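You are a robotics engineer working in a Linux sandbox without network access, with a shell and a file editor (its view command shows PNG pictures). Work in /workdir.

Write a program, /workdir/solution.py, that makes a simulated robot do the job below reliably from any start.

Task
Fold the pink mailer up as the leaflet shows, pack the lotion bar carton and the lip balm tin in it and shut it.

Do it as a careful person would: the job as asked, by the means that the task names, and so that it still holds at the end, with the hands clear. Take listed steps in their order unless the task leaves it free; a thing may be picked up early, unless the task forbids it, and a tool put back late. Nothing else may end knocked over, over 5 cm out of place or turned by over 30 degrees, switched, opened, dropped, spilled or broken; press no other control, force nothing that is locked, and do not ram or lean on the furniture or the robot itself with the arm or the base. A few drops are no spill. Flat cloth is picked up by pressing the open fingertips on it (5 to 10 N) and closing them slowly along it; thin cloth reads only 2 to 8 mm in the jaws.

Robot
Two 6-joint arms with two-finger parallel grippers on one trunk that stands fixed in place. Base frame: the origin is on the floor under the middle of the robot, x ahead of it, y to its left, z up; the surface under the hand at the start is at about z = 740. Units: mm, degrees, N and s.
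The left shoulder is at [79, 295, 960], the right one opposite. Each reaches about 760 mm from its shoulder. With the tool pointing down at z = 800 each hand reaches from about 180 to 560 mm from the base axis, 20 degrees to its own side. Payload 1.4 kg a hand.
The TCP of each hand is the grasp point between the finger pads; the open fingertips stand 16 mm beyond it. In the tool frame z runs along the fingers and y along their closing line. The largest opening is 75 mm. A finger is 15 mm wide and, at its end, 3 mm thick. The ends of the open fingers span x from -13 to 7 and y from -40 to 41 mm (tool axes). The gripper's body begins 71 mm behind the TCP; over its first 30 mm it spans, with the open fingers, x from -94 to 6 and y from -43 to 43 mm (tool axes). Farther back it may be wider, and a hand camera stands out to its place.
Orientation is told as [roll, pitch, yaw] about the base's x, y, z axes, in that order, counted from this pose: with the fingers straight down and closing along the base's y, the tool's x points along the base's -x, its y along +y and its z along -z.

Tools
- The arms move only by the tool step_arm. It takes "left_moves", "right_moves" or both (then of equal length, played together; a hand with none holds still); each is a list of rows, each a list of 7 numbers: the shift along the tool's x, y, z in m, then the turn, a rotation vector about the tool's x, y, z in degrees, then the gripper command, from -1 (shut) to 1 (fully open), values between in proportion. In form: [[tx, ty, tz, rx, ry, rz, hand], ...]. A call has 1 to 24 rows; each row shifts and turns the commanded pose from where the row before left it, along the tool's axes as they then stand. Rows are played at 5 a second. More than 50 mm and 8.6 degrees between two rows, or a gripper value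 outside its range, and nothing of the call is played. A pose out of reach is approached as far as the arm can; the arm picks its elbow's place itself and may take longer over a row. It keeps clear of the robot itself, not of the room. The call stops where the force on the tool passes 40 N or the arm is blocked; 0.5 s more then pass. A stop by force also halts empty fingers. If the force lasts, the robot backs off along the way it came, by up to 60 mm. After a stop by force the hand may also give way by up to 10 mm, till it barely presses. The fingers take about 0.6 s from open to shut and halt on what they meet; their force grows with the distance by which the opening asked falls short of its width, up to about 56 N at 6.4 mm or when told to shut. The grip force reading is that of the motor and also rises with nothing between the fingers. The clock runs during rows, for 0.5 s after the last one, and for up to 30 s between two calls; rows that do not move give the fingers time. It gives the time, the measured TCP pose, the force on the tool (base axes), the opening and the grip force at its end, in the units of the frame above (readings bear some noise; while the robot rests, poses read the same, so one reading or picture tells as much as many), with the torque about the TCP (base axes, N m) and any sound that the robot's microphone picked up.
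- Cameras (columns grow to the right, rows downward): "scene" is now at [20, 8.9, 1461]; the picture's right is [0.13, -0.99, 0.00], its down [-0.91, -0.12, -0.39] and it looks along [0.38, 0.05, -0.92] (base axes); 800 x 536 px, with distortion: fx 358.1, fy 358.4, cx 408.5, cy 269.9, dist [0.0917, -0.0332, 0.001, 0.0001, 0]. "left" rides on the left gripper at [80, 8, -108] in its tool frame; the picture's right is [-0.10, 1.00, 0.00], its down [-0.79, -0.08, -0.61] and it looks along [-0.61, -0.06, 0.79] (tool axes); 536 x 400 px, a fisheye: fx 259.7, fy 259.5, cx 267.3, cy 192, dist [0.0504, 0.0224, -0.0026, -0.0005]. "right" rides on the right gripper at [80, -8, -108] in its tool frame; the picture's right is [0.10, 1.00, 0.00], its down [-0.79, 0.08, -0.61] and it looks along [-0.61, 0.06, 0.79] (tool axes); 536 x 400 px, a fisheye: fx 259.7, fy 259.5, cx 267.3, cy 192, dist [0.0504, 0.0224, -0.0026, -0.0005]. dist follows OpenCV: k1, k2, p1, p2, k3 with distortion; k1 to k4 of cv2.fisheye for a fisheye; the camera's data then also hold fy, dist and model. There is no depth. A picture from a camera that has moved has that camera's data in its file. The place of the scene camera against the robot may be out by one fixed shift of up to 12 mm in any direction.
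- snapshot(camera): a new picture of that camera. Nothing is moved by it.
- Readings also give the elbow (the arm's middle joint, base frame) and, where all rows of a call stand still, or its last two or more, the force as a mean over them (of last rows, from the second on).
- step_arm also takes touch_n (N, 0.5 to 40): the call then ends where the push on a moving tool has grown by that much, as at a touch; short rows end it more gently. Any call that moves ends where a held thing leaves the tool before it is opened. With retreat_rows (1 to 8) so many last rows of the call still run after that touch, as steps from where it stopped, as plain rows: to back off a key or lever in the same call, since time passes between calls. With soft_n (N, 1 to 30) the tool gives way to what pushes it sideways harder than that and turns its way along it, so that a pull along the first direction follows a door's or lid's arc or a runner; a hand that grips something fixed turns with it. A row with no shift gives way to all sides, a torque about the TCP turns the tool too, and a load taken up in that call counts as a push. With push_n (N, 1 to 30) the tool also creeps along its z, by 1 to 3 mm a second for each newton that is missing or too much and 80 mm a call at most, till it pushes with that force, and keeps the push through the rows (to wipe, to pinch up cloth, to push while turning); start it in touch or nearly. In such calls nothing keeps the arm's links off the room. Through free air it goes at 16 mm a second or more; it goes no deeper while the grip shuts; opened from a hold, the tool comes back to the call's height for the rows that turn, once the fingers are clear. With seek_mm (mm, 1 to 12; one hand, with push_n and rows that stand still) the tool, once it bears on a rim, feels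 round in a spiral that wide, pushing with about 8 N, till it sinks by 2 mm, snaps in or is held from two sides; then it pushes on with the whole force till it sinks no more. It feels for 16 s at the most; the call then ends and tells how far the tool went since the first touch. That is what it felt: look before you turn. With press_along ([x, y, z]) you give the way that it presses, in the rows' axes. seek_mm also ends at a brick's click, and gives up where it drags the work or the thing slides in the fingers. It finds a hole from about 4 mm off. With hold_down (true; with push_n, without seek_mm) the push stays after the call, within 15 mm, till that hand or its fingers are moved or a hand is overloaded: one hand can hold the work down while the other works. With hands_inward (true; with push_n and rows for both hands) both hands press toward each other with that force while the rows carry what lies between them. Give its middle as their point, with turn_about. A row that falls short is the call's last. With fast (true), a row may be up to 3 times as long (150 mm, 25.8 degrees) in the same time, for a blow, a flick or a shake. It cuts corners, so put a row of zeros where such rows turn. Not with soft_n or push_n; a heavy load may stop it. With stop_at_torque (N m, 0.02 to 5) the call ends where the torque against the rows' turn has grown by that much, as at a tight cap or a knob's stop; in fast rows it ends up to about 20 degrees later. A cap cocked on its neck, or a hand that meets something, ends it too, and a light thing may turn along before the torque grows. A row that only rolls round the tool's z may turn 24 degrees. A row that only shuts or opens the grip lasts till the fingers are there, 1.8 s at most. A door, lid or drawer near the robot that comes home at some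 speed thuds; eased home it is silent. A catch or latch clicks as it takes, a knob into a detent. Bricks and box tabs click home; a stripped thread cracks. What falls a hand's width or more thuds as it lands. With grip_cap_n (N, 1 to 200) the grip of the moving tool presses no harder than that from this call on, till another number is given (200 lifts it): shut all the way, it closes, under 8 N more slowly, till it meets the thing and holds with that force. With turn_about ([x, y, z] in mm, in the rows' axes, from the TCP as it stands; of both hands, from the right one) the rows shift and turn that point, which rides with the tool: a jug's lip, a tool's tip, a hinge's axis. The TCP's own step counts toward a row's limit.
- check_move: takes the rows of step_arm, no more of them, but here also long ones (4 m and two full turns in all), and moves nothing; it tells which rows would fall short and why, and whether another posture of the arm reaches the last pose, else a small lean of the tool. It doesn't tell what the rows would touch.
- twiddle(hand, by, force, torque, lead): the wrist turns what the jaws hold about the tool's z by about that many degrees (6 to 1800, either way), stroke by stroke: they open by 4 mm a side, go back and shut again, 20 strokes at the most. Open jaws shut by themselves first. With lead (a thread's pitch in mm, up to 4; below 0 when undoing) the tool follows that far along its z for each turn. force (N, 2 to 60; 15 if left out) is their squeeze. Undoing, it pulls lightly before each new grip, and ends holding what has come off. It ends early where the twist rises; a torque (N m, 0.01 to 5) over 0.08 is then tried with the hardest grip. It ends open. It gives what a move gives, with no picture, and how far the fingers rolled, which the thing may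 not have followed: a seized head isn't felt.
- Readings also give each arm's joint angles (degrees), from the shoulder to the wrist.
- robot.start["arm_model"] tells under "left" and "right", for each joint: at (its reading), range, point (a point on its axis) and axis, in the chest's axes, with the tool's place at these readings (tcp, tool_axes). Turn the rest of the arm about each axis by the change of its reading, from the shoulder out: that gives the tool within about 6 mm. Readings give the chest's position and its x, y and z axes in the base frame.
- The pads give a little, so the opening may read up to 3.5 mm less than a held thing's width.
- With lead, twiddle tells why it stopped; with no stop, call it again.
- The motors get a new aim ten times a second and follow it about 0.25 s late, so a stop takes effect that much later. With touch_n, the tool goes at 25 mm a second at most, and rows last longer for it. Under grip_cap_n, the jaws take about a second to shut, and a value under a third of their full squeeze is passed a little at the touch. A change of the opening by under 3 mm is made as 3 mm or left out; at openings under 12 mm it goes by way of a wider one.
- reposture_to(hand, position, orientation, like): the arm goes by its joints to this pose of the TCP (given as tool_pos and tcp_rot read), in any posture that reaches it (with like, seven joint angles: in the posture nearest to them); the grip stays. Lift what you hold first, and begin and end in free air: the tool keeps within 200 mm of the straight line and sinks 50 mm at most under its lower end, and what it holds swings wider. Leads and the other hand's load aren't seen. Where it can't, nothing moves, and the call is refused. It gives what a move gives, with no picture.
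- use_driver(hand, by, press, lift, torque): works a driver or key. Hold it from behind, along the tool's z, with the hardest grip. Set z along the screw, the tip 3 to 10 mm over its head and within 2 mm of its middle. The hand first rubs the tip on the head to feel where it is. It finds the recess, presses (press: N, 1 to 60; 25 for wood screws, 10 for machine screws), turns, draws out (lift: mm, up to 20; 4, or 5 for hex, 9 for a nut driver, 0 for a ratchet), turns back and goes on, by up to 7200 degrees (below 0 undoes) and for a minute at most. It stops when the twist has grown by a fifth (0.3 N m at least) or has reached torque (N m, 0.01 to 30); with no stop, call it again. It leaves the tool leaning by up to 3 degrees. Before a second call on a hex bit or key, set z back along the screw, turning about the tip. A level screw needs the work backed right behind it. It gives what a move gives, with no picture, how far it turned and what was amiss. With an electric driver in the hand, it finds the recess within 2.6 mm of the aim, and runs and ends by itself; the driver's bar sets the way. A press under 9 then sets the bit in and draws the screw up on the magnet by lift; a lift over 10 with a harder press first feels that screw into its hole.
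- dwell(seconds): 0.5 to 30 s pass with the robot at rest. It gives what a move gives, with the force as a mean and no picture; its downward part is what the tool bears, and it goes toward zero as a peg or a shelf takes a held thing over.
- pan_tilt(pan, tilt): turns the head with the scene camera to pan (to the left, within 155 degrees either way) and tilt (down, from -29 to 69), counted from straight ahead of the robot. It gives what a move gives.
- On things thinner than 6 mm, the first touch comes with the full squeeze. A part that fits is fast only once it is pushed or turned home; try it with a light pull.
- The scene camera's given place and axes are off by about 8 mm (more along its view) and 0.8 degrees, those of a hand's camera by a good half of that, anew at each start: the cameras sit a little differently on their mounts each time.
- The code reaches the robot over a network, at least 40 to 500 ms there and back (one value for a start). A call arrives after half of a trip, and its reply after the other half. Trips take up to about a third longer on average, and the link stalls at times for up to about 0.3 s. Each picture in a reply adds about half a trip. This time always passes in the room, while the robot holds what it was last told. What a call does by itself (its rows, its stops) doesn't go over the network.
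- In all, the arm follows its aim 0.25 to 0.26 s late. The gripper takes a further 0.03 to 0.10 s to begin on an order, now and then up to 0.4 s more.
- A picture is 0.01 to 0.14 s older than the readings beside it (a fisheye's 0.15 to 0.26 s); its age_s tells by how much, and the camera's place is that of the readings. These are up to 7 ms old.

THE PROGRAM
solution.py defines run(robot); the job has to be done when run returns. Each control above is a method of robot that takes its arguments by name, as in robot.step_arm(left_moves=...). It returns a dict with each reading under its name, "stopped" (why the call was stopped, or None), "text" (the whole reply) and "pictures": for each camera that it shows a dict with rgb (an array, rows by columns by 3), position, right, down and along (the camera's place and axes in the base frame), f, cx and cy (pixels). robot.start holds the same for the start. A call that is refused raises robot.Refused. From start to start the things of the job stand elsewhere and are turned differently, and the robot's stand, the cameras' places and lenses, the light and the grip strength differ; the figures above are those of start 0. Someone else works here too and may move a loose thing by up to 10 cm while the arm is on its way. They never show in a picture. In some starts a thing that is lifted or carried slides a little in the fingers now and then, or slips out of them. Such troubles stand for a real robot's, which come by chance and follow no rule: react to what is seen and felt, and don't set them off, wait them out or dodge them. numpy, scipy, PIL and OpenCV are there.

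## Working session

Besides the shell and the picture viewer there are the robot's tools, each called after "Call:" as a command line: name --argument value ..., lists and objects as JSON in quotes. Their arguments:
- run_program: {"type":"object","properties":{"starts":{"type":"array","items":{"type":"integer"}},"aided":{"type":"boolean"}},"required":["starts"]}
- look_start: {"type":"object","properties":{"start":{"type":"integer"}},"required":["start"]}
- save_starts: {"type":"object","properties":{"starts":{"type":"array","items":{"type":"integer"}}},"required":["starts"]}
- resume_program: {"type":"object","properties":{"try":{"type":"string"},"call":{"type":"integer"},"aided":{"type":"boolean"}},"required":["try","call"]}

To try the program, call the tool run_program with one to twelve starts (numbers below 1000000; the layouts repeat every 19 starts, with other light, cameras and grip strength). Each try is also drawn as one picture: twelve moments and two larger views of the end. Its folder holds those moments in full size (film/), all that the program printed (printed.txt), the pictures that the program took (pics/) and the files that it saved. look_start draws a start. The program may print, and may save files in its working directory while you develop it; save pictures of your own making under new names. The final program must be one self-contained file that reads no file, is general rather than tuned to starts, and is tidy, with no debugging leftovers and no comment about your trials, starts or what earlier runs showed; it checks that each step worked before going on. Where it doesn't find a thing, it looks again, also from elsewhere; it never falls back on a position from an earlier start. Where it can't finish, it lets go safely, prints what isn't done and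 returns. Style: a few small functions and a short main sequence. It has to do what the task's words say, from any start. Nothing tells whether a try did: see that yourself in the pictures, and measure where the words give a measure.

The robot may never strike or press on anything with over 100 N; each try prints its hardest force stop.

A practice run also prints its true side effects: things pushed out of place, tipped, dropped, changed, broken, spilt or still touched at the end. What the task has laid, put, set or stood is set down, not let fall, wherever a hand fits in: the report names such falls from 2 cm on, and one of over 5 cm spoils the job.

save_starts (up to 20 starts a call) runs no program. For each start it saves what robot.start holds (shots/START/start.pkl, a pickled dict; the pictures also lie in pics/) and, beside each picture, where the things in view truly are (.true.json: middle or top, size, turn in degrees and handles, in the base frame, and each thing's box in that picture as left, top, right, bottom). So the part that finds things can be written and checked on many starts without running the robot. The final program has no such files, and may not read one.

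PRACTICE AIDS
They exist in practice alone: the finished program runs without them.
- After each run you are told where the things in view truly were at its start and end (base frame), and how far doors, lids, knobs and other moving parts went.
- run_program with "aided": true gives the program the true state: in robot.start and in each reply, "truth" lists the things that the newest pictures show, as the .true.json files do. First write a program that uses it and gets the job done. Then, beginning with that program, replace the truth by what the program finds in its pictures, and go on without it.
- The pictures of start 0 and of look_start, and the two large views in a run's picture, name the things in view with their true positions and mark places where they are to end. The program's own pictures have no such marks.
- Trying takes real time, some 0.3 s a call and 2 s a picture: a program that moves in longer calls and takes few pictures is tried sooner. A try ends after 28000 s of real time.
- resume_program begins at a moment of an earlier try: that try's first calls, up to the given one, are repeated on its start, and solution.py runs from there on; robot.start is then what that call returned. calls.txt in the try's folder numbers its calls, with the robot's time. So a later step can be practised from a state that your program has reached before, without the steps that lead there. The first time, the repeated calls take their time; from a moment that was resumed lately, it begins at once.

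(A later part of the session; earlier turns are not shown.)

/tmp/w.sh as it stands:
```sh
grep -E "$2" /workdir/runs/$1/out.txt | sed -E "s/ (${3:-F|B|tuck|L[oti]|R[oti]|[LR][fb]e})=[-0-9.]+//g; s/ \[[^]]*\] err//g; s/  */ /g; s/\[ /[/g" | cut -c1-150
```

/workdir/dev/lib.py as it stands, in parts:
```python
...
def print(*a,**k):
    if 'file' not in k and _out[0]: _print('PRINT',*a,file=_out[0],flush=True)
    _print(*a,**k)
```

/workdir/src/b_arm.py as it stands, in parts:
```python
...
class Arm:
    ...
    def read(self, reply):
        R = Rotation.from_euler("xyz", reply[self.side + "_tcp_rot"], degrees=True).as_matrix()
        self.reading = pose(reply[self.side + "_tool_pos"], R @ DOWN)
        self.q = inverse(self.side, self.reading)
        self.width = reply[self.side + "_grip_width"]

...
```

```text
truly, at the end (base frame, mm): pink mailer right wall top middle [403.0, -98.0, 802.0], turned to 91.4 degrees (shut 90.0, open 0.0); pink mailer left wall top middle [415.0, 72.0, 802.0], turned to 94.1 degrees (shut 90.0, open 0.0); pink mailer right outer wall middle [403.0, -102.0, 772.0], turned to 89.5 degrees (shut 90.0, open 0.0); pink mailer left outer wall middle [415.0, 75.0, 772.0], turned to 89.6 degrees (shut 90.0, open 0.0); pink mailer right inner wall middle [403.0, -94.0, 773.0], turned to 87.9 degrees (shut 90.0, open 0.0); pink mailer left inner wall middle [414.0, 68.0, 772.0], turned to 85.3 degrees (shut 90.0, open 0.0); pink mailer left lid wing middle [415.0, 60.0, 778.0], turned to 99.4 degrees (shut 90.0, open 0.0); pink mailer lid middle [409.0, -13.0, 800.0], turned to 91.4 degrees (shut 90.0, open 0.0); pink mailer front wall middle [357.0, -10.0, 772.0], turned to 89.2 degrees (shut 90.0, open 0.0); pink mailer back wall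 middle [460.0, -17.0, 772.0], turned to 91.2 degrees (shut 90.0, open 0.0); mailer leaflet middle [736.0, 16.0, 873.0], turned -82.0 degrees
truly, parts that move: pink mailer right inner wall turns from 90 (shut) to 0 (open) degrees: -0 at the start, -0 to 107 on the way, 87.9 at the end; pink mailer right wall top turns from 90 (shut) to 0 (open) degrees: -0 at the start, -0 to 98.7 on the way, 91.4 at the end; pink mailer right outer wall turns from 90 (shut) to 0 (open) degrees: -0 at the start, -0 to 90.4 on the way, 89.5 at the end; pink mailer right back ear turns from 90 (shut) to 0 (open) degrees: 0 at the start, -54.6 to 172 on the way, 89.5 at the end; pink mailer right front ear turns from 90 (shut) to 0 (open) degrees: -0 at the start, -19.3 to 172 on the way, 89.4 at the end; pink mailer left front ear turns from 90 (shut) to 0 (open) degrees: -0 at the start, -19.3 to 172 on the way, 89.4 at the end; pink mailer left outer wall turns from 90 (shut) to 0 (open) degrees: -0 at the start, -0.4 to 90.4 on the way, 89.6 at the end; pink mailer right lid wing turns from 90 (shut) to 0 (open) degrees: 0 at the start, 0 to 172 on the way, 103.3 at the end
Trouble: the lotion bar carton is not where it was
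Trouble: the lotion bar carton is not in the fingers

start 49: the program ran to its end; ended at 978 s after 561 calls; force stops 0; side effects: none; picture: runs/084_start49/film.png
truly, at the start (base frame, mm): pink mailer middle [315.0, -3.0, 741.0], turned -95.0 degrees; lotion bar carton middle [417.0, 217.0, 749.0], turned -107.0 degrees; pink mailer inside top [319.0, -3.0, 743.0], turned -95.0 degrees; lip balm tin middle [409.0, -377.0, 748.0], turned -104.0 degrees; pink mailer left outer wall middle [324.0, 116.0, 741.0], turned to -0.0 degrees (shut 90.0, open 0.0); pink mailer left wall top middle [327.0, 149.0, 741.0], turned to -0.0 degrees (shut 90.0, open 0.0); pink mailer left inner wall middle [329.0, 182.0, 741.0], turned to -0.0 degrees (shut 90.0, open 0.0); pink mailer left front ear middle [243.0, 111.0, 741.0], turned to -0.0 degrees (shut 90.0, open 0.0); pink mailer left back ear middle [403.0, 98.0, 741.0], turned to 0.0 degrees (shut 90.0, open 0.0); pink mailer right wall top middle [302.0, -155.0, 741.0], turned to -0.0 degrees (shut 90.0, open 0.0); pink mailer right outer wall middle [305.0, -122.0, 741.0], turned to -0.0 degrees (shut 90.0, open 0.0); pink mailer right inner wall middle [300.0, -188.0, 741.0], turned to -0.0 degrees (shut 90.0, open 0.0); pink mailer front wall middle [233.0, 4.0, 741.0], turned to 0.0 degrees (shut 90.0, open 0.0); pink mailer back wall middle [396.0, -10.0, 741.0], turned to -0.0 degrees (shut 90.0, open 0.0); pink mailer right back ear middle [386.0, -117.0, 741.0], turned to 0.0 degrees (shut 90.0, open 0.0); pink mailer right front ear middle [226.0, -104.0, 741.0], turned to -0.0 degrees (shut 90.0, open 0.0)
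truly, at the end (base frame, mm): pink mailer left wall top middle [410.0, 72.0, 803.0], turned to 90.4 degrees (shut 90.0, open 0.0); pink mailer right wall top middle [396.0, -98.0, 802.0], turned to 91.5 degrees (shut 90.0, open 0.0); pink mailer left outer wall middle [410.0, 75.0, 772.0], turned to 89.5 degrees (shut 90.0, open 0.0); pink mailer right outer wall middle [396.0, -102.0, 772.0], turned to 89.6 degrees (shut 90.0, open 0.0); pink mailer left inner wall middle [410.0, 68.0, 773.0], turned to 89.0 degrees (shut 90.0, open 0.0); pink mailer right inner wall middle [397.0, -94.0, 773.0], turned to 87.8 degrees (shut 90.0, open 0.0); pink mailer lid middle [403.0, -13.0, 800.0], turned to 91.4 degrees (shut 90.0, open 0.0); pink mailer front wall middle [351.0, -9.0, 772.0], turned to 89.2 degrees (shut 90.0, open 0.0); pink mailer back wall middle [454.0, -17.0, 772.0], turned to 91.2 degrees (shut 90.0, open 0.0); mailer leaflet middle [722.0, -18.0, 873.0], turned -94.0 degrees
truly, parts that move: pink mailer left outer wall turns from 90 (shut) to 0 (open) degrees: -0 at the start, -0 to 90.4 on the way, 89.5 at the end; pink mailer left wall top turns from 90 (shut) to 0 (open) degrees: -0 at the start, -0 to 98.8 on the way, 90.4 at the end; pink mailer left inner wall turns from 90 (shut) to 0 (open) degrees: -0 at the start, -0 to 103.6 on the way, 89 at the end; pink mailer left front ear turns from 90 (shut) to 0 (open) degrees: -0 at the start, -5.2 to 169.6 on the way, 89.4 at the end; pink mailer left back ear turns from 90 (shut) to 0 (open) degrees: 0 at the start, -38 to 172 on the way, 89.5 at the end; pink mailer right wall top turns from 90 (shut) to 0 (open) degrees: -0 at the start, -0.5 to 99 on the way, 91.5 at the end; pink mailer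 right outer wall turns from 90 (shut) to 0 (open) degrees: -0 at the start, -0.8 to 90.4 on the way, 89.6 at the end; pink mailer right inner wall turns from 90 (shut) to 0 (open) degrees: -0 at the start, -0 to 107.3 on the way, 87.8 at the end
Trouble: a move ended early: stopped in row 2 (left hand): the arm was blocked (hand on something outside); the commanded pose is now the measured one

start 51: the program ran to its end; ended at 912 s after 544 calls; force stops 0; side effects: none; picture: runs/084_start51/film.png
truly, at the start (base frame, mm): pink mailer middle [354.0, 34.0, 741.0], turned -98.0 degrees; lotion bar carton middle [469.0, 363.0, 749.0], turned -80.0 degrees; pink mailer inside top [358.0, 34.0, 743.0], turned -98.0 degrees; lip balm tin middle [492.0, -287.0, 748.0], turned -94.0 degrees; pink mailer right wall top middle [332.0, -117.0, 741.0], turned to -0.0 degrees (shut 90.0, open 0.0); pink mailer right outer wall middle [337.0, -84.0, 741.0], turned to -0.0 degrees (shut 90.0, open 0.0); pink mailer right inner wall middle [328.0, -150.0, 741.0], turned to -0.0 degrees (shut 90.0, open 0.0); pink mailer right front ear middle [259.0, -61.0, 741.0], turned to -0.0 degrees (shut 90.0, open 0.0); pink mailer right back ear middle [419.0, -84.0, 741.0], turned to 0.0 degrees (shut 90.0, open 0.0); pink mailer front wall middle [273.0, 46.0, 741.0], turned to 0.0 degrees (shut 90.0, open 0.0); pink mailer back wall middle [436.0, 22.0, 741.0], turned to -0.0 degrees (shut 90.0, open 0.0); pink mailer right lid wing middle [501.0, -87.0, 741.0], turned to 0.0 degrees (shut 90.0, open 0.0); pink mailer lid middle [515.0, 11.0, 741.0], turned to -0.0 degrees (shut 90.0, open 0.0); pink mailer left front ear middle [290.0, 152.0, 741.0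], turned to -0.0 degrees (shut 90.0, open 0.0); pink mailer left outer wall middle [371.0, 152.0, 741.0], turned to -0.0 degrees (shut 90.0, open 0.0); pink mailer left back ear middle [449.0, 129.0, 741.0], turned to 0.0 degrees (shut 90.0, open 0.0)
truly, at the end (base frame, mm): pink mailer left wall top middle [423.0, 98.0, 802.0], turned to 94.0 degrees (shut 90.0, open 0.0); pink mailer right wall top middle [402.0, -71.0, 802.0], turned to 90.9 degrees (shut 90.0, open 0.0); pink mailer left outer wall middle [424.0, 101.0, 772.0], turned to 89.6 degrees (shut 90.0, open 0.0); pink mailer left inner wall middle [423.0, 94.0, 772.0], turned to 85.3 degrees (shut 90.0, open 0.0); pink mailer left lid wing middle [423.0, 86.0, 778.0], turned to 98.9 degrees (shut 90.0, open 0.0); pink mailer right outer wall middle [402.0, -75.0, 772.0], turned to 89.5 degrees (shut 90.0, open 0.0); pink mailer right inner wall middle [403.0, -68.0, 773.0], turned to 88.4 degrees (shut 90.0, open 0.0); pink mailer lid middle [413.0, 13.0, 800.0], turned to 91.5 degrees (shut 90.0, open 0.0); pink mailer front wall middle [361.0, 20.0, 772.0], turned to 89.3 degrees (shut 90.0, open 0.0); pink mailer back wall middle [463.0, 7.0, 772.0], turned to 91.1 degrees (shut 90.0, open 0.0); mailer leaflet middle [788.0, 75.0, 873.0], turned -88.0 degrees
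truly, parts that move: pink mailer right wall top turns from 90 (shut) to 0 (open) degrees: -0 at the start, -0.5 to 98.7 on the way, 90.9 at the end; pink mailer right outer wall turns from 90 (shut) to 0 (open) degrees: -0 at the start, -0.2 to 90.4 on the way, 89.5 at the end; pink mailer right inner wall turns from 90 (shut) to 0 (open) degrees: -0 at the start, -0 to 108.4 on the way, 88.4 at the end; pink mailer right front ear turns from 90 (shut) to 0 (open) degrees: -0 at the start, -22.5 to 171 on the way, 89.4 at the end; pink mailer right back ear turns from 90 (shut) to 0 (open) degrees: 0 at the start, -41.9 to 172 on the way, 89.4 at the end; pink mailer front wall turns from 90 (shut) to 0 (open) degrees: 0 at the start, 0 to 146.9 on the way, 89.3 at the end; pink mailer back wall turns from 90 (shut) to 0 (open) degrees: -0 at the start, -0 to 152.4 on the way, 91.1 at the end; pink mailer right lid wing turns from 90 (shut) to 0 (open) degrees: 0 at the start, 0 to 172 on the way, 103.2 at the end
Trouble: the right hand is held up
Trouble: the right hand is held up

start 52: the program ran to its end; ended at 982 s after 590 calls; force stops 1, the hardest at 40 N; side effects: none; picture: runs/084_start52/film.png
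truly, at the start (base frame, mm): pink mailer middle [419.0, -83.0, 741.0], turned -67.0 degrees; lotion bar carton middle [443.0, 299.0, 749.0], turned -100.0 degrees; pink mailer inside top [423.0, -81.0, 743.0], turned -67.0 degrees; lip balm tin middle [470.0, -336.0, 748.0], turned -76.0 degrees; pink mailer left inner wall middle [347.0, 89.0, 741.0], turned to -0.0 degrees (shut 90.0, open 0.0); pink mailer left wall top middle [360.0, 58.0, 741.0], turned to -0.0 degrees (shut 90.0, open 0.0); pink mailer left front ear middle [303.0, -15.0, 741.0], turned to -0.0 degrees (shut 90.0, open 0.0); pink mailer left outer wall middle [373.0, 27.0, 741.0], turned to -0.0 degrees (shut 90.0, open 0.0); pink mailer left back ear middle [451.0, 48.0, 741.0], turned to 0.0 degrees (shut 90.0, open 0.0); pink mailer front wall middle [344.0, -114.0, 741.0], turned to 0.0 degrees (shut 90.0, open 0.0); pink mailer left lid wing middle [530.0, 72.0, 741.0], turned to 0.0 degrees (shut 90.0, open 0.0); pink mailer back wall middle [495.0, -51.0, 741.0], turned to -0.0 degrees (shut 90.0, open 0.0); pink mailer right front ear middle [387.0, -213.0, 741.0], turned to -0.0 degrees (shut 90.0, open 0.0); pink mailer lid middle [569.0, -19.0, 741.0], turned to -0.0 degrees (shut 90.0, open 0.0); pink mailer right inner wall middle [491.0, -254.0, 741.0], turned to -0.0 degrees (shut 90.0, open 0.0); pink mailer right wall top middle [478.0, -223.0, 741.0], turned to -0.0 degrees (shut 90.0, open 0.0)
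truly, at the end (base frame, mm): pink mailer left wall top middle [411.0, 84.0, 802.0], turned to 90.7 degrees (shut 90.0, open 0.0); pink mailer right wall top middle [404.0, -86.0, 803.0], turned to 90.4 degrees (shut 90.0, open 0.0); pink mailer left outer wall middle [411.0, 87.0, 772.0], turned to 89.6 degrees (shut 90.0, open 0.0); pink mailer right outer wall middle [404.0, -90.0, 772.0], turned to 89.5 degrees (shut 90.0, open 0.0); pink mailer left inner wall middle [411.0, 80.0, 773.0], turned to 88.6 degrees (shut 90.0, open 0.0); pink mailer right inner wall middle [404.0, -82.0, 773.0], turned to 88.9 degrees (shut 90.0, open 0.0); pink mailer lid middle [408.0, -1.0, 800.0], turned to 91.4 degrees (shut 90.0, open 0.0); pink mailer front wall middle [356.0, 1.0, 772.0], turned to 89.2 degrees (shut 90.0, open 0.0); mailer leaflet middle [781.0, 46.0, 873.0], turned -90.0 degrees
truly, parts that move: pink mailer left inner wall turns from 90 (shut) to 0 (open) degrees: -0 at the start, -0 to 109.1 on the way, 88.6 at the end; pink mailer left wall top turns from 90 (shut) to 0 (open) degrees: -0 at the start, -0.5 to 98.2 on the way, 90.7 at the end; pink mailer left front ear turns from 90 (shut) to 0 (open) degrees: -0 at the start, -19.2 to 172 on the way, 90.2 at the end; pink mailer left outer wall turns from 90 (shut) to 0 (open) degrees: -0 at the start, -0 to 90.4 on the way, 89.6 at the end; pink mailer left back ear turns from 90 (shut) to 0 (open) degrees: 0 at the start, -47.1 to 172 on the way, 89.4 at the end; pink mailer front wall turns from 90 (shut) to 0 (open) degrees: 0 at the start, 0 to 145.7 on the way, 89.2 at the end; pink mailer left lid wing turns from 90 (shut) to 0 (open) degrees: 0 at the start, 0 to 172 on the way, 99 at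 the end; pink mailer back wall turns from 90 (shut) to 0 (open) degrees: -0 at the start, -0 to 153.6 on the way, 91.2 at the end

start 55: the program ran to its end; ended at 850 s after 501 calls; force stops 0; side effects: none; picture: runs/084_start55/film.png
truly, at the start (base frame, mm): pink mailer middle [380.0, -68.0, 741.0], turned -82.0 degrees; lotion bar carton middle [500.0, 229.0, 749.0], turned -60.0 degrees; pink mailer inside top [384.0, -68.0, 743.0], turned -82.0 degrees; lip balm tin middle [487.0, -373.0, 748.0], turned -109.0 degrees; pink mailer right inner wall middle [405.0, -252.0, 741.0], turned to -0.0 degrees (shut 90.0, open 0.0); pink mailer left inner wall middle [355.0, 116.0, 741.0], turned to -0.0 degrees (shut 90.0, open 0.0); pink mailer right wall top middle [400.0, -220.0, 741.0], turned to -0.0 degrees (shut 90.0, open 0.0); pink mailer right front ear middle [314.0, -186.0, 741.0], turned to -0.0 degrees (shut 90.0, open 0.0); pink mailer left wall top middle [359.0, 83.0, 741.0], turned to -0.0 degrees (shut 90.0, open 0.0); pink mailer right outer wall middle [396.0, -186.0, 741.0], turned to -0.0 degrees (shut 90.0, open 0.0)
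truly, at the end (base frame, mm): pink mailer right wall top middle [377.0, -97.0, 802.0], turned to 91.8 degrees (shut 90.0, open 0.0); pink mailer left wall top middle [392.0, 73.0, 803.0], turned to 90.2 degrees (shut 90.0, open 0.0); pink mailer right outer wall middle [376.0, -101.0, 772.0], turned to 89.6 degrees (shut 90.0, open 0.0); pink mailer left outer wall middle [392.0, 76.0, 772.0], turned to 89.6 degrees (shut 90.0, open 0.0); pink mailer right inner wall middle [377.0, -93.0, 773.0], turned to 87.5 degrees (shut 90.0, open 0.0); pink mailer left inner wall middle [391.0, 69.0, 773.0], turned to 89.1 degrees (shut 90.0, open 0.0); pink mailer lid middle [385.0, -12.0, 800.0], turned to 91.4 degrees (shut 90.0, open 0.0); pink mailer back wall middle [435.0, -17.0, 772.0], turned to 91.2 degrees (shut 90.0, open 0.0); pink mailer front wall middle [333.0, -8.0, 772.0], turned to 89.2 degrees (shut 90.0, open 0.0); mailer leaflet middle [760.0, -68.0, 873.0], turned -88.0 degrees
truly, parts that move: pink mailer right inner wall turns from 90 (shut) to 0 (open) degrees: -0 at the start, -0 to 109.1 on the way, 87.5 at the end; pink mailer left inner wall turns from 90 (shut) to 0 (open) degrees: -0 at the start, -0 to 102.4 on the way, 89.1 at the end; pink mailer right wall top turns from 90 (shut) to 0 (open) degrees: -0 at the start, -0 to 99 on the way, 91.8 at the end; pink mailer right front ear turns from 90 (shut) to 0 (open) degrees: -0 at the start, -23.7 to 168.5 on the way, 89.4 at the end; pink mailer left wall top turns from 90 (shut) to 0 (open) degrees: -0 at the start, -0.5 to 98.1 on the way, 90.2 at the end; pink mailer right outer wall turns from 90 (shut) to 0 (open) degrees: -0 at the start, -0 to 90.4 on the way, 89.6 at the end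; pink mailer left outer wall turns from 90 (shut) to 0 (open) degrees: -0 at the start, -0 to 90.4 on the way, 89.6 at the end; pink mailer left front ear turns from 90 (shut) to 0 (open) degrees: -0 at the start, -23.7 to 169.5 on the way, 89.4 at the end

start 56: the program ran to its end; ended at 822 s after 472 calls; force stops 0; side effects: none; picture: runs/084_start56/film.png
truly, at the start (base frame, mm): pink mailer middle [342.0, 69.0, 741.0], turned -100.0 degrees; lotion bar carton middle [443.0, 364.0, 749.0], turned -81.0 degrees; pink mailer inside top [346.0, 68.0, 743.0], turned -100.0 degrees; lip balm tin middle [447.0, -297.0, 748.0], turned -79.0 degrees; pink mailer left outer wall middle [362.0, 186.0, 741.0], turned to -0.0 degrees (shut 90.0, open 0.0); pink mailer left wall top middle [367.0, 220.0, 741.0], turned to -0.0 degrees (shut 90.0, open 0.0); pink mailer left inner wall middle [373.0, 252.0, 741.0], turned to -0.0 degrees (shut 90.0, open 0.0); pink mailer left front ear middle [280.0, 188.0, 741.0], turned to -0.0 degrees (shut 90.0, open 0.0); pink mailer left back ear middle [439.0, 162.0, 741.0], turned to 0.0 degrees (shut 90.0, open 0.0); pink mailer front wall middle [261.0, 83.0, 741.0], turned to 0.0 degrees (shut 90.0, open 0.0); pink mailer back wall middle [423.0, 55.0, 741.0], turned to -0.0 degrees (shut 90.0, open 0.0); pink mailer left lid wing middle [519.0, 140.0, 741.0], turned to 0.0 degrees (shut 90.0, open 0.0); pink mailer lid middle [502.0, 42.0, 741.0], turned to -0.0 degrees (shut 90.0, open 0.0); pink mailer right front ear middle [244.0, -24.0, 741.0], turned to -0.0 degrees (shut 90.0, open 0.0); pink mailer right outer wall middle [322.0, -48.0, 741.0], turned to -0.0 degrees (shut 90.0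, open 0.0); pink mailer right back ear middle [403.0, -50.0, 741.0], turned to 0.0 degrees (shut 90.0, open 0.0)
truly, at the end (base frame, mm): pink mailer right wall top middle [405.0, -106.0, 803.0], turned to 90.3 degrees (shut 90.0, open 0.0); pink mailer left wall top middle [420.0, 64.0, 802.0], turned to 90.8 degrees (shut 90.0, open 0.0); pink mailer right outer wall middle [404.0, -109.0, 772.0], turned to 89.5 degrees (shut 90.0, open 0.0); pink mailer left outer wall middle [420.0, 67.0, 772.0], turned to 89.5 degrees (shut 90.0, open 0.0); pink mailer right inner wall middle [405.0, -102.0, 773.0], turned to 89.1 degrees (shut 90.0, open 0.0); pink mailer left inner wall middle [419.0, 60.0, 773.0], turned to 88.5 degrees (shut 90.0, open 0.0); pink mailer lid middle [412.0, -21.0, 800.0], turned to 91.4 degrees (shut 90.0, open 0.0); pink mailer front wall middle [360.0, -16.0, 772.0], turned to 89.2 degrees (shut 90.0, open 0.0); pink mailer back wall middle [463.0, -25.0, 772.0], turned to 91.2 degrees (shut 90.0, open 0.0); mailer leaflet middle [729.0, 52.0, 873.0], turned -85.0 degrees
truly, parts that move: pink mailer left outer wall turns from 90 (shut) to 0 (open) degrees: -0 at the start, -0 to 90.4 on the way, 89.5 at the end; pink mailer left wall top turns from 90 (shut) to 0 (open) degrees: -0 at the start, -0 to 98.5 on the way, 90.8 at the end; pink mailer left inner wall turns from 90 (shut) to 0 (open) degrees: -0 at the start, -0 to 109.3 on the way, 88.5 at the end; pink mailer left front ear turns from 90 (shut) to 0 (open) degrees: -0 at the start, -22.1 to 171.5 on the way, 90 at the end; pink mailer left back ear turns from 90 (shut) to 0 (open) degrees: 0 at the start, -43.1 to 172 on the way, 89.4 at the end; pink mailer front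 wall turns from 90 (shut) to 0 (open) degrees: 0 at the start, 0 to 146.7 on the way, 89.2 at the end; pink mailer back wall turns from 90 (shut) to 0 (open) degrees: -0 at the start, -0 to 152.9 on the way, 91.2 at the end; pink mailer left lid wing turns from 90 (shut) to 0 (open) degrees: 0 at the start, 0 to 172 on the way, 98.9 at the end
```

```bash
cd /workdir; grep -c DONE runs/084*/out.txt | tr '\n' ' ' | sed 's/runs.084_start//g; s/.out.txt//g'; echo; for s in 39 40 41 42 44 46 48 49 51 52 55 56; do echo -n "$s: "; grep -oE "after-[a-z-]+" runs/084_start$s/out.txt | uniq -c | awk '{printf "%s ",$1}'; grep -E "^WATCH" runs/084_start$s/out.txt | grep -oE "q0\.[0-9]+|None" | sort | head -1 | tr '\n' ' '; grep ROLLED runs/084_start$s/out.txt | sed 's/.*\]//' | tr '\n' '|'; echo; done; echo 40; bash /tmp/w.sh 084_start40 "^side held" '[A-Za-z]+'; echo 48; bash /tmp/w.sh 084_start48 "^(ITEM|  hover|round|gripped|PRINT|down l)" '[A-Za-z]+' | head -16; echo 49; grep -B6 -A3 "STOP.*blocked" runs/084_start49/out.txt | sed -E 's/  */ /g; s/\[ /[/g' | cut -c1-190
```

```text
39:1 40:1 41:1 42:1 44:1 46:1 48:1 49:1 51:1 52:1 55:1 56:1 
39: 1 1 2 2 1 1 q0.75    0.2  -0.5   0.5 |  -0.8  -2.1  -0.6 |
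40: 1 1 2 2 1 2 q0.79   -0.4  -1.5   0.5 |  -1.9  -3.1  -0.5 |
41: 1 1 2 2 1 1 q0.81    0.0  -1.1   0.7 |  -1.3  -1.7  -0.5 |
42: 1 1 2 2 1 1 q0.78   -0.5  -1.0   0.8 |  -1.7  -1.4  -0.3 |
44: 1 1 2 2 1 1 q0.74   -0.2   0.1   0.4 |   1.3  -0.1  -0.2 |
46: 1 1 2 2 1 1 q0.79   -0.6  -0.5   0.4 |   0.7  -1.0  -0.3 |
48: 1 1 2 2 1 1 q0.75    0.1  -0.7   0.8 |  -1.2  -1.8  -0.3 |
49: 1 2 2 3 1 1 q0.77    0.7  -0.6   0.6 |   0.3  -2.3  -0.2 |   0.8  -0.6  -0.9 |
51: 1 1 2 2 1 3 q0.79   -0.3   0.2   0.7 |   0.2  -1.0  -0.5 |
52: 1 1 2 2 1 1 q0.80    0.6  -1.1   0.3 |  -1.8  -1.5  -0.6 |
55: 1 1 2 2 1 1 q0.78   -0.4  -0.7   0.3 |  -0.5  -1.7  -1.1 |
56: 1 1 2 2 1 1 q0.79   -0.3  -0.4  -0.1 |  -1.5  -1.8  -0.6 |
40
side held l [-0.9 -5.2 -0.6] w 59.3 402 -11 742 -94.0 0
side held l [-1.7 -6. -0.7] w 59.3 402 -11 741 -94.0 0
side held l [1.4 1. -0.8] w 59.3 402 -11 741 -94.0 0
side held l [-1.5 -5.9 -0.5] w 59.3 402 -11 741 -94.0 0
side held l [-2.9 -7.5 -0.4] w 59.3 401 -10 741 -95.0 0
side held l [0.3 1. -0.9] w 59.3 401 -11 741 -95.0 0
side held l [-2.5 -5. -0.5] w 59.3 402 -11 742 -95.0 0
side held l [-0.3 1.2 0.4] w 59.0 402 -11 741 -95.0 0
48
ITEM left [465.5 229.5 78.6] [431.5 235.2 -101.8]
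PRINT Trouble: the lotion bar carton is not where it was
ITEM left [465.4 229.5 78.4] [431.5 235.2 -101.8]
 hover off [0.4 -0.2 -0.1]
round 0 l [-2.3 -1.7 16.6] w 74.9 324 -11 741 -89.0 0
gripped l [-0.7 -9.4 15.7] w 27.4 324 -11 741 -89.0 0
PRINT Trouble: the lotion bar carton is not in the fingers
ITEM left [482.8 224.2 78.3] [448.5 230.3 -102.8]
 hover off [0.2 -35.5 -0.3]
 hover off [-0.2 0.8 -0.3]
round 0 l [0.7 -0.1 0.4] w 74.9 324 -11 741 -89.0 0
gripped l [0.8 0.2 -2. ] w 47.1 324 -11 741 -89.0 0
down l [-1.5 0.8 1.9] w 47.1 324 -11 741 -89.0 0
ITEM left [439.2 362.3 0.8] [439.2 328.2 0.2]
ITEM right [453.6 -348.3 0. ] [452.1 -347.7 -92.8]
gripped l [1. -0.5 2.1] w 2.3 324 -11 741 -89.0 0
49
WATCH 131 after-raise-back 0.7 -0.8 -0.1 q0.93 2s
MARK stand_frontl call 131 t 224.2
before F l [-119.6 -55.5 13.5] err [-1.6 -0.5 0. ] w 0.0 F=21.7 B=86.6 lid=-13.1 Lfe=0.6 Lo=0.7 Rbe=-17.5 Rt=-0.3 Ri=0.3 Rw=1.1 420 -9 742 -91.0 0
 sweep 33 18 f 0.0 l [-110.9 -54.3 -18.1] err [-7.3 0.7 -15.1] w 0.0 F=22.1 B=86.6 lid=-13.1 Lfe=0.6 Lo=0.7 Rbe=-17.5 Rt=-0.3 Ri=0.3 Rw=1.1 420 -9 742 -91.0 0
 sweep 33 19 f 2.9 l [-111. -53.1 -13.7] err [-7.4 1.9 -10.7] w 0.0 F=26.5 B=86.6 lid=-13.1 Lfe=0.6 Lbe=-17.5 Lo=0.7 Rbe=-17.5 Rt=-0.3 Ri=0.3 Rw=1.1 420 -9 742 -91.0 0
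 sweep 34 25 f 4.9 l [-110.7 -52.4 -10. ] err [-7.6 2.6 -7. ] w 0.0 F=31.7 B=86.6 lid=-13.1 Lfe=0.6 Lbe=-17.5 Lo=0.7 Rbe=-17.5 Rt=-0.3 Ri=0.4 Rw=1.1 420 -9 742 -91.0 0
 STOP stopped in row 2 (left hand): the arm was blocked (hand on something outside); the commanded pose is now the measured one
PRINT Trouble: a move ended early: stopped in row 2 (left hand): the arm was blocked (hand on something outside); the commanded pose is now the measured one
WATCH 150 after-stand-front 0.4 -0.4 -0.1 q0.95 2s
before F l [-117.8 -55.5 12.1] err [0.2 -0.5 -1.4] w 0.0 F=23.5 B=84.9 lid=-13.6 Lfe=0.6 Rbe=-17.5 Rt=-0.3 Ri=0.3 Rw=1.1 435 -9 742 -95.0 0
```

```bash
cd /workdir && f(){ sed -E "s/ ($1)=[-0-9.]+//g; s/  */ /g; s/\[ /[/g" | cut -c1-150; }; for s in 39 48; do grep -A5 "^before F" runs/084_start$s/out.txt | f 'B|lid|tuck|[LR][a-z]+'; done; echo 49; sed -n '/MARK close_sider/,/after-close-side/p' runs/084_start49/out.txt | f 'lid|tuck|L[a-z]+|R[fb]e|Rw' | tail -n +8; echo 51;  sed -n '/MARK close_lid/,$p' runs/084_start51/out.txt | sed -E 's/ r \[[^]]*\] err//' | f 'F|B|[LR][oti]|[LR][fb]e' | head -40; echo 52; bash /tmp/w.sh 084_start52 "^(ITEM|  hover|PRINT|  STOP)" '[A-Za-z]+' | head -16
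```

```text
before F r [-116.6 53.8 13.4] err [1.4 -1.2 -0.1] w 0.0 F=23 429 -7 742 -90.0 0
 sweep 33 18 f 0.0 r [-109.7 54.5 -16.8] err [-6.2 -0.5 -13.8] w 0.0 F=23.5 429 -7 742 -90.0 0
 sweep 33 18 f 2.6 r [-110.1 53.8 -14.8] err [-6.6 -1.2 -11.8] w 0.0 F=26.3 429 -7 741 -90.0 0
 sweep 33 23 f 4.9 r [-110.3 53.2 -10.8] err [-6.8 -1.8 -7.8] w 0.0 F=30.8 429 -7 742 -90.0 0
 sweep 38 44 f 5.9 r [-106.8 57.8 2. ] err [-4.8 2.8 5. ] w 0.0 F=47.6 430 -7 743 -90.0 1
 sweep 59 74 f 4.9 r [-102.4 60.5 9. ] err [-3.5 5.5 12. ] w 0.0 F=73.5 430 -7 742 -90.0 0
before F r [-117. 54.2 13.6] err [1. -0.8 0.1] w 0.0 F=22.8 420 -13 742 -90.0 0
 sweep 33 18 f 0.0 r [-109.5 54.1 -16.8] err [-5.9 -0.9 -13.8] w 0.0 F=25 420 -13 742 -90.0 0
 sweep 33 19 f 2.6 r [-110. 53.7 -13.6] err [-6.4 -1.3 -10.6] w 0.0 F=28.7 420 -13 742 -90.0 0
 sweep 34 22 f 4.7 r [-109.2 53.3 -12.1] err [-6.1 -1.7 -9.1] w 0.0 F=32.4 421 -13 742 -90.0 0
 sweep 37 51 f 6.4 r [-105. 59.7 7.5] err [-2.9 4.7 10.5] w 0.0 F=52.7 422 -13 746 -90.0 3
 sweep 66 75 f 4.4 r [-101.1 60.5 3.9] err [-2.6 5.5 6.9] w 0.0 F=74.8 422 -13 742 -90.0 0
49
roll ((90, 90, 15), 17, 24, 27, 5) r [-2.2 -76.4 52.7] err [1.8 1.8 -1.2] w 27.8 F=88.1 B=88.5 Ro=89.4 Rt=98.7 Ri=14.1 440 -16 741 -96.0 0
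roll ((90, 90, 45), 20, 14, 25, 5) r [-1.8 -80.4 49.1] err [2.2 -0.9 2.8] w 25.1 F=88.1 B=88.6 Ro=89.4 Rt=99 Ri=40.3 440 -16 741 -96.0 0
roll ((90, 90, 60), 27, 4, 25, 3) r [-0.7 -79.3 42. ] err [3.3 0.9 3. ] w 25.0 F=88.1 B=88.6 Ro=89.3 Rt=98.7 Ri=52.6 440 -16 741 -96.0 0
ROLLED [-0.3 2.6 -0.2] 0.8 -0.6 -0.9 
low r [16.9 -76.2 19.9] err [-7.1 8.8 -2.6] w 31.2 F=88.1 B=88.6 Ro=88.9 Rt=98 Ri=57.3 440 -16 742 -96.0 0
pinch 24 r [18.8 -79. 20.1] err [-5.2 6. -0.4] w 23.7 F=88.1 B=88.6 Ro=89 Rt=93 Ri=69.7 440 -16 741 -96.0 0
pinch 17 r [19.8 -82.6 21.2] err [-2.2 2.4 -4.3] w 17.8 F=88.2 B=88.6 Ro=89.9 Rt=77.1 Ri=92.1 440 -16 741 -96.0 0
 STOP stopped in row 4 (right hand): the held thing left the tool; the commanded pose is now the measured one
pinch 13 r [18.1 -84.7 22.9] err [-1.9 0.3 -6.6] w 12.2 F=89.4 B=88.6 Ro=89.7 Rt=70.4 Ri=105.8 440 -16 743 -96.0 1
press 7 r [20.1 -83. 13.9] err [-4.9 2. 1.4] w 12.1 F=88.1 B=88.6 Ro=90.3 Rt=69.7 Ri=107.3 440 -16 741 -96.0 0
squeeze 8 r [19.9 -84.6 13.2] err [-5.1 0.4 0.7] w 9.4 F=88.1 B=88.6 Ro=90 Rt=77.2 Ri=103.1 440 -16 741 -96.0 0
 TEXT heard: click
press 10 r [19.7 -82.9 11.1] err [-5.3 2.1 -1.4] w 13.4 F=88.1 B=89.1 Ro=90.1 Rt=91 Ri=88.3 440 -16 741 -96.0 0
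locked r [1.5 -82.8 85.8] err [1.5 2.2 -0.7] w 40.3 F=88.7 Ro=89.5 Rt=91.6 Ri=87.7 440 -16 742 -96.0 1
WATCH 378 after-close-side 0.1 -0.5 -0.2 Ro89-1 Rt91+17 Ri87-10 q0.95 4s
51
MARK close_lidr call 410 t 714.2
side held l [-11.1 82.8 70.1] err [0.9 -2.2 0.6] w 59.2 lid=-15.8 tuck=67.9 Lw=99 Rw=103.5 416 11 741 -95.0 0
behind [0. 0.9 2. ] w 0.0 lid=-15.8 tuck=67.9 Lw=99 Rw=103.5 416 11 741 -95.0 0
 lead [0. 0. 0.] [0.7 -0.9 -1.7] w 0.0 lid=-10.5 tuck=67.9 Lw=99 Rw=103.5 416 11 741 -95.0 0
 lead [0. 0. 0.] [-2.4 -0.9 -3.1] w 0.0 lid=4.3 tuck=67.9 Lw=99 Rw=103.5 416 11 741 -95.0 0
 lead [0.2 0.1 0.6] [-2.6 -0.4 -0.9] w 0.0 lid=3.7 tuck=67.9 Lw=99 Rw=103.5 416 11 741 -95.0 0
 lead [0.2 0.1 0.6] [19.9 -2.7 6.6] w 0.0 lid=7 tuck=67.9 Lw=99.5 Rw=103.5 415 11 742 -95.0 0
 lead [-1.6 0.4 -0.6] [-8.2 -0. -4.5] w 0.0 lid=26.5 tuck=67.8 Lw=104.1 Rw=103.4 415 11 742 -95.0 0
 lead [-0.8 0.4 0.2] [-8.5 -0.2 -4.6] w 0.0 lid=26.6 tuck=67.8 Lw=104.1 Rw=103.4 415 11 742 -95.0 0
 lead [-0.1 0.5 1. ] [3.1 -0.9 1.8] w 0.0 lid=38 tuck=67.8 Lw=108.5 Rw=103.4 415 11 742 -95.0 0
 lead [-0.1 0.5 1. ] [7.5 -0.6 9.1] w 0.0 lid=50.1 tuck=67.8 Lw=119.5 Rw=103.3 415 11 742 -95.0 0
 lead [-0.7 0.5 -0.6] [7.8 -0.1 9.2] w 0.0 lid=50.3 tuck=67.8 Lw=119.4 Rw=103.3 415 11 742 -95.0 0
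 lead [-1.4 0.5 -2.3] [7.8 0.3 8.6] w 0.0 lid=50.6 tuck=67.8 Lw=119.4 Rw=103.3 415 11 742 -95.0 0
 lead [-2.2 0.5 -3.8] [20.1 3.3 19.9] w 0.0 lid=51.5 tuck=67.8 Lw=120.2 Rw=103.3 415 11 742 -95.0 0
 lead [-4. 0.1 -5. ] [19.8 3.7 20.1] w 0.0 lid=52.3 tuck=67.8 Lw=121.2 Rw=103.3 415 11 742 -95.0 0
 lead [-5. -0.3 -5. ] [19.9 4.1 20.3] w 0.0 lid=52.4 tuck=67.8 Lw=121.2 Rw=103.3 415 11 742 -95.0 0
PRINT Trouble: the right hand is held up
WATCH 441 after-close-lid 0.0 0.1 0.2 lid26+2 tuck67-3 Lt94-5 Li84+6 Lw99+6 Rw103+9 q0.97 2s
side held l [-9.4 82.9 70.5] err [2.6 -2.1 1. ] w 59.2 lid=26.2 tuck=67.7 Lw=99 Rw=103.3 411 12 741 -96.0 0
behind [0.6 1.8 3.3] w 0.0 lid=26.2 tuck=67.7 Lw=99.8 Rw=103.3 411 12 741 -96.0 0
 lead [0. 0. 0.] [-2.4 -2.2 -2.7] w 0.0 lid=28 tuck=67.7 Lw=100.4 Rw=103.3 411 12 741 -96.0 0
 lead [0.2 0.3 0.5] [-2.5 -2. -2.7] w 0.0 lid=28 tuck=67.7 Lw=100.6 Rw=103.3 411 12 741 -96.0 0
 lead [0.4 0.5 1. ] [2.1 1.8 0.8] w 0.0 lid=28 tuck=67.7 Lw=100.7 Rw=103.3 411 12 741 -96.0 0
 lead [0.4 0.5 1. ] [-7.8 7.1 5. ] w 0.0 lid=28 tuck=67.7 Lw=104.2 Rw=103.3 411 12 741 -96.0 0
 lead [1.1 -0.4 0.1] [-4.3 2. 2.8] w 0.0 lid=28 tuck=67.7 Lw=104.2 Rw=103.3 411 12 741 -96.0 0
 lead [1.5 -0.6 -0.4] [-4.1 0.3 -0.2] w 0.0 lid=28 tuck=67.7 Lw=104.2 Rw=103.3 411 12 741 -96.0 0
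 lead [1.9 -0.6 -0.4] [-4.8 -7. -10.6] w 0.0 lid=28.6 tuck=67.7 Lw=104.5 Rw=103.3 411 12 741 -96.0 0
 lead [2.3 0.2 1.5] [1. -0. -0.6] w 0.0 lid=28.6 tuck=67.7 Lw=104.5 Rw=103.3 411 12 741 -96.0 0
 lead [2.3 0.2 1.5] [7.8 -0.4 2.4] w 0.0 lid=36.9 tuck=67.7 Lw=108.1 Rw=103.3 411 12 741 -96.0 0
 lead [1.6 0.3 1.1] [7.1 -0.1 1.8] w 0.0 lid=37.3 tuck=67.7 Lw=108.5 Rw=103.3 411 12 741 -96.0 0
 lead [1. 0.3 0.7] [3.4 0.2 -0.5] w 0.0 lid=40 tuck=67.7 Lw=110.6 Rw=103.3 411 12 741 -96.0 0
 lead [1. 0.3 0.7] [11.2 0.6 9.1] w 0.0 lid=48.9 tuck=67.7 Lw=119.3 Rw=103.3 411 12 741 -96.0 0
 lead [-0. 0.2 -0.9] [11.7 0.9 9.2] w 0.0 lid=49.2 tuck=67.7 Lw=119.3 Rw=103.3 411 12 741 -96.0 0
 lead [-1.1 0.1 -2.5] [11.4 1.2 8.8] w 0.0 lid=49.6 tuck=67.7 Lw=119.5 Rw=103.3 411 12 741 -96.0 0
PRINT Trouble: the right hand is held up
WATCH 473 after-close-lid -0.1 -0.1 0.0 lid28+3 tuck67-4 Lt94-5 Li84+6 Lw99+7 Rw103+12 q0.97 2s
side held l [-12.3 80.5 69.7] err [-0.3 -4.5 0.2] w 59.2 lid=28.9 tuck=67.6 Lw=104.7 Rw=103.2 414 13 741 -97.0 0
side held l [-12.4 80.9 69.7] err [-0.4 -5.4 0.2] w 59.2 lid=28.8 tuck=67.6 Lw=104.8 Rw=103.2 414 13 741 -97.0 0
side held l [-10.7 89.7 69.3] err [1.3 2.1 -0.2] w 59.4 lid=28.8 tuck=67.6 Lw=99 Rw=103.2 413 14 741 -97.0 0
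side held l [-12.9 80.8 69.8] err [-0.9 -5.5 0.3] w 59.2 lid=28.8 tuck=67.6 Lw=105 Rw=103.2 413 14 741 -97.0 0
52
ITEM left [484.2 302.1 81.7] [446.8 299.7 -100.3]
 hover off [-2.3 36. -2.4]
 hover off [0.7 -1.5 -0.2]
ITEM left [453.6 323.3 1.6] [434.9 321.8 179.7]
ITEM right [472.1 -335.6 0. ] [470.5 -335.4 -76.3]
 hover off [-0.5 -2. 0. ]
ITEM right [445.4 -399. 0. ] [443.2 -396.2 -77.3]
 STOP stopped in row 4 (left hand): the held thing left the tool; the commanded pose is now the measured one
 STOP stopped in row 5 (left hand): the held thing left the tool; the commanded pose is now the measured one
 STOP stopped in row 3 (right hand): the force on the tool passed its limit at 40 N (the readings are from after the stop); the commanded pose is now 
 STOP stopped in row 3 (right hand): the held thing left the tool; the commanded pose is now the measured one
 STOP stopped in row 5 (right hand): the held thing left the tool; the commanded pose is now the measured one
 STOP stopped in row 4 (right hand): the held thing left the tool; the commanded pose is now the measured one
 STOP stopped in row 5 (right hand): the held thing left the tool; the commanded pose is now the measured one
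ITEM left [450.5 322.1 -0.1] [434.9 321.8 179.7]
 hover off [-12.1 1.4 0. ]
```

```bash
cd /workdir && f(){ sed -E "s/ ($1)=[-0-9.]+//g; s/  */ /g; s/\[ /[/g" | cut -c1-150; }; sed -n '/MARK close_sidel/,/MARK close_sider/p' runs/084_start49/out.txt | sed -E 's/ [lr] \[[^]]*\] err//' | f 'lid|tuck|R[a-z]+|Lw' | head -24; grep -c click runs/084_start52/out.txt; sed -n '/MARK close_sider/,/after-close-side/p' runs/084_start52/out.txt | sed -E 's/ [lr] \[[^]]*\] err//'| f 'lid|tuck|L[a-z]+|R[fb]e|Rw' | cut -c1-90 | tail -n 20
cat > /tmp/v8.py <<'E'
import sys; sys.path.insert(0,'/workdir/dev')
from lib import *
import json
print(len(glob.glob('runs/084_start48/pics/*')),sorted(glob.glob('runs/084_start48/pics/*'))[60:66]); print(open(sorted(glob.glob('runs/084_start48/pics/*.json'))[40]).read()[:600])
E
python3 /tmp/v8.py
```

```text
MARK close_sidel call 263 t 438.2
F held [-2.6 1.5 -0.3] w 2.1 F=86.8 B=65.5 Lfe=90.8 Lbe=89.7 443 -11 742 -97.0 0
WATCH 272 close-side 0.6 -0.6 -0.2 q0.85 1s
behind lid [3.9 2.9 10.6] w 0.0 F=87 B=66.9 Lfe=90.8 444 -11 742 -97.0 0
lid pushed [3. 6.8 8.5] w 0.0 F=90.1 B=92.7 Lfe=90.8 443 -11 744 -97.0 3
WATCH 278 close-side 0.8 -1.5 -0.5 F87+8 B87-1 lid-13+3 q0.86 2s
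under [-1.4 3.7 3.3] w 0.0 F=86.1 B=86.4 Lfe=90.8 Lo=0.3 438 -24 751 -98.0 5
lowered [4.3 4.5 4.2] w 0.0 r [-55.7 -60.7 28.9] err [-2.6 -2.7 -0.5] w 2.1 F=88.3 B=85.6 Lfe=90.8 Lbe=89.7 Lo=8.8 Lt=5.8 Li=5.2 442 -20 742 -98.0 0
roll ((50, 8, 3), 42, 45, 0, 1) [2.2 3.3 5.7] w 0.0 F=88.4 B=85.6 Lfe=90.8 Lbe=89.7 Lo=45.3 Lt=8.9 Li=8.1 442 -19 742 -98.0 0
roll ((90, 55, 10), 25, 33, 55, 1) [5. 2. 13.] w 55.4 F=88.4 B=85.6 Lfe=90.8 Lbe=90.2 Lo=90.4 Lt=27.6 Li=12.8 442 -19 741 -98.0 0
roll ((90, 90, 15), 17, 24, 27, 5) [6.9 3.1 5.5] w 28.3 F=88.4 B=85.6 Lfe=90.8 Lbe=89.7 Lo=83.6 Lt=93.1 Li=10 442 -19 741 -98.0 0
roll ((90, 90, 45), 20, 14, 25, 5) [7. 2.9 15.7] w 25.6 F=88.4 B=85.7 Lfe=90.8 Lbe=88.4 Lo=83.1 Lt=93.3 Li=10.6 442 -19 741 -98.0 0
roll ((90, 90, 60), 27, 4, 25, 3) [6.9 1.8 25.2] w 25.4 F=88.4 B=85.8 Lfe=90.8 Lbe=88.5 Lo=83.2 Lt=93.3 Li=11 442 -19 741 -98.0 0
ROLLED [-1.2 -7.4 -0.3] 0.7 -0.6 0.6 
low [7. -6.3 14.6] w 28.6 F=88.3 B=88.3 Lfe=91.8 Lbe=93.4 Lo=90 Lt=98.8 Li=47.5 442 -20 741 -98.0 0
pinch 24 [7.6 -4.7 15.1] w 23.8 F=88.3 B=88.3 Lfe=91.3 Lbe=92.6 Lo=90 Lt=98.8 Li=55.4 443 -20 741 -98.0 0
pinch 17 [9.4 -3.2 10.3] w 19.0 F=88.5 B=87.1 Lfe=89.4 Lbe=89.4 Lo=89.1 Lt=96.7 Li=64.7 442 -20 742 -98.0 0
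pinch 13 [9.3 -1.6 6.7] w 17.7 F=88.6 B=87 Lfe=89.4 Lbe=89.4 Lo=89 Lt=91.6 Li=71.9 441 -19 741 -98.0 0
press 7 [7.7 -7.2 22.6] w 17.7 F=88.1 B=86.9 Lfe=89.4 Lbe=89.4 Lo=89.6 Lt=89.4 Li=74.1 444 -20 741 -99.0 0
squeeze 8 [7.8 -7.2 22.6] w 17.7 F=88.1 B=86.9 Lfe=89.4 Lbe=89.4 Lo=89.6 Lt=89.2 Li=74.4 444 -20 741 -99.0 0
press 10 [7.7 -8.4 22.8] w 17.7 F=88.1 B=86.9 Lfe=89.5 Lbe=89.4 Lo=89.6 Lt=89.1 Li=74.5 444 -20 741 -99.0 0
squeeze 7 [7.8 -8.4 22.8] w 17.6 F=88 B=86.9 Lfe=89.5 Lbe=89.4 Lo=89.6 Lt=89 Li=74.6 444 -20 741 -99.0 0
press 12 [7.4 -8.9 22.5] w 17.6 F=88 B=86.9 Lfe=89.5 Lbe=89.4 Lo=89.6 Lt=88.9 Li=74.7 444 -20 741 -99.0 0
squeeze 5 [7.5 -8.9 22.5] w 17.6 F=88 B=86.9 Lfe=89.4 Lbe=89.4 Lo=89.6 Lt=88.9 Li=74.8 444 -20 741 -99.0 0
2
roll ((50, 8, 3), 42, 45, 0, 1) [-2.4 -1.6 -3.7] w 0.0 F=88.5 B=88.5 Ro=45.7 Rt=8 Ri=7 424
roll ((90, 55, 10), 25, 33, 55, 1) [-1.5 4.7 4.7] w 55.4 F=87.4 B=88.6 Ro=90.4 Rt=46.3 Ri=
roll ((90, 90, 15), 17, 24, 27, 5) [-0.5 1.5 -1.5] w 28.4 F=87.4 B=88.6 Ro=87.9 Rt=98.6 Ri
roll ((90, 90, 45), 20, 14, 25, 5) [-0.5 -0.4 2.2] w 25.6 F=87.4 B=88.6 Ro=88.6 Rt=98.5 Ri
roll ((90, 90, 60), 27, 4, 25, 3) [-0.2 1.6 1.8] w 25.6 F=87.4 B=88.6 Ro=88.9 Rt=98.4 Ri=5
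ROLLED [-1.6 2.5 -0.2] -1.8 -1.5 -0.6 
low [-8.9 10. -3.8] w 28.4 F=87.5 B=88.6 Ro=89 Rt=98.2 Ri=59.7 424 -4 742 -89.0 0
 STOP stopped in row 3 (right hand): the held thing left the tool; the commanded pose is n
pinch 24 [-6.6 7.7 -1. ] w 24.1 F=87.5 B=88.6 Ro=89.1 Rt=94.4 Ri=67.9 424 -3 741 -89.0 0
 STOP stopped in row 5 (right hand): the held thing left the tool; the commanded pose is n
pinch 17 [-4. 3. -4.7] w 16.2 F=87.9 B=88.6 Ro=89.2 Rt=75.4 Ri=96.1 424 -4 742 -89.0 0
 STOP stopped in row 4 (right hand): the held thing left the tool; the commanded pose is n
pinch 13 [-1.5 1.4 -1.7] w 14.0 F=89.6 B=88.6 Ro=89.7 Rt=70.1 Ri=107.2 424 -4 743 -89.0 2
press 7 [-9.4 2.5 0.7] w 14.0 F=87.6 B=88.8 Ro=89.7 Rt=70.8 Ri=106.3 424 -4 741 -89.0 0
 STOP stopped in row 5 (right hand): the held thing left the tool; the commanded pose is n
squeeze 8 [-9.3 2.6 -0.2] w 8.6 F=87.5 B=88.8 Ro=90.3 Rt=74.7 Ri=105.5 424 -4 741 -89.0 0
 TEXT heard: click
press 10 [-8.9 5.1 -1.8] w 13.7 F=87.5 B=89.1 Ro=90.4 Rt=90.5 Ri=88.8 424 -4 741 -89.0 0
locked [-0.1 -0.1 -4. ] w 39.6 F=88.7 Ro=89.5 Rt=90.5 Ri=88.8 424 -4 743 -89.0 1
WATCH 364 after-close-side 0.7 0.1 0.0 Ro89+0 Rt90-20 Ri88+14 q0.94 4s
210 ['runs/084_start48/pics/071_scene.json', 'runs/084_start48/pics/071_scene.png', 'runs/084_start48/pics/077_left.json', 'runs/084_start48/pics/077_left.png', 'runs/084_start48/pics/087_scene.json', 'runs/084_start48/pics/087_scene.png']
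{"position": [28.6, -0.2, 1467.6], "right": [-0.0014, -1.0, 0.0], "down": [-0.8821, 0.0012, -0.471], "along": [0.471, -0.0006, -0.8821], "f": 344.4, "cx": 408.5, "cy": 269.9, "fy": 344.7, "dist": [0.0917, -0.0332, 0.001, 0.0001, 0], "model": "radial", "age_s": 0.042}
```

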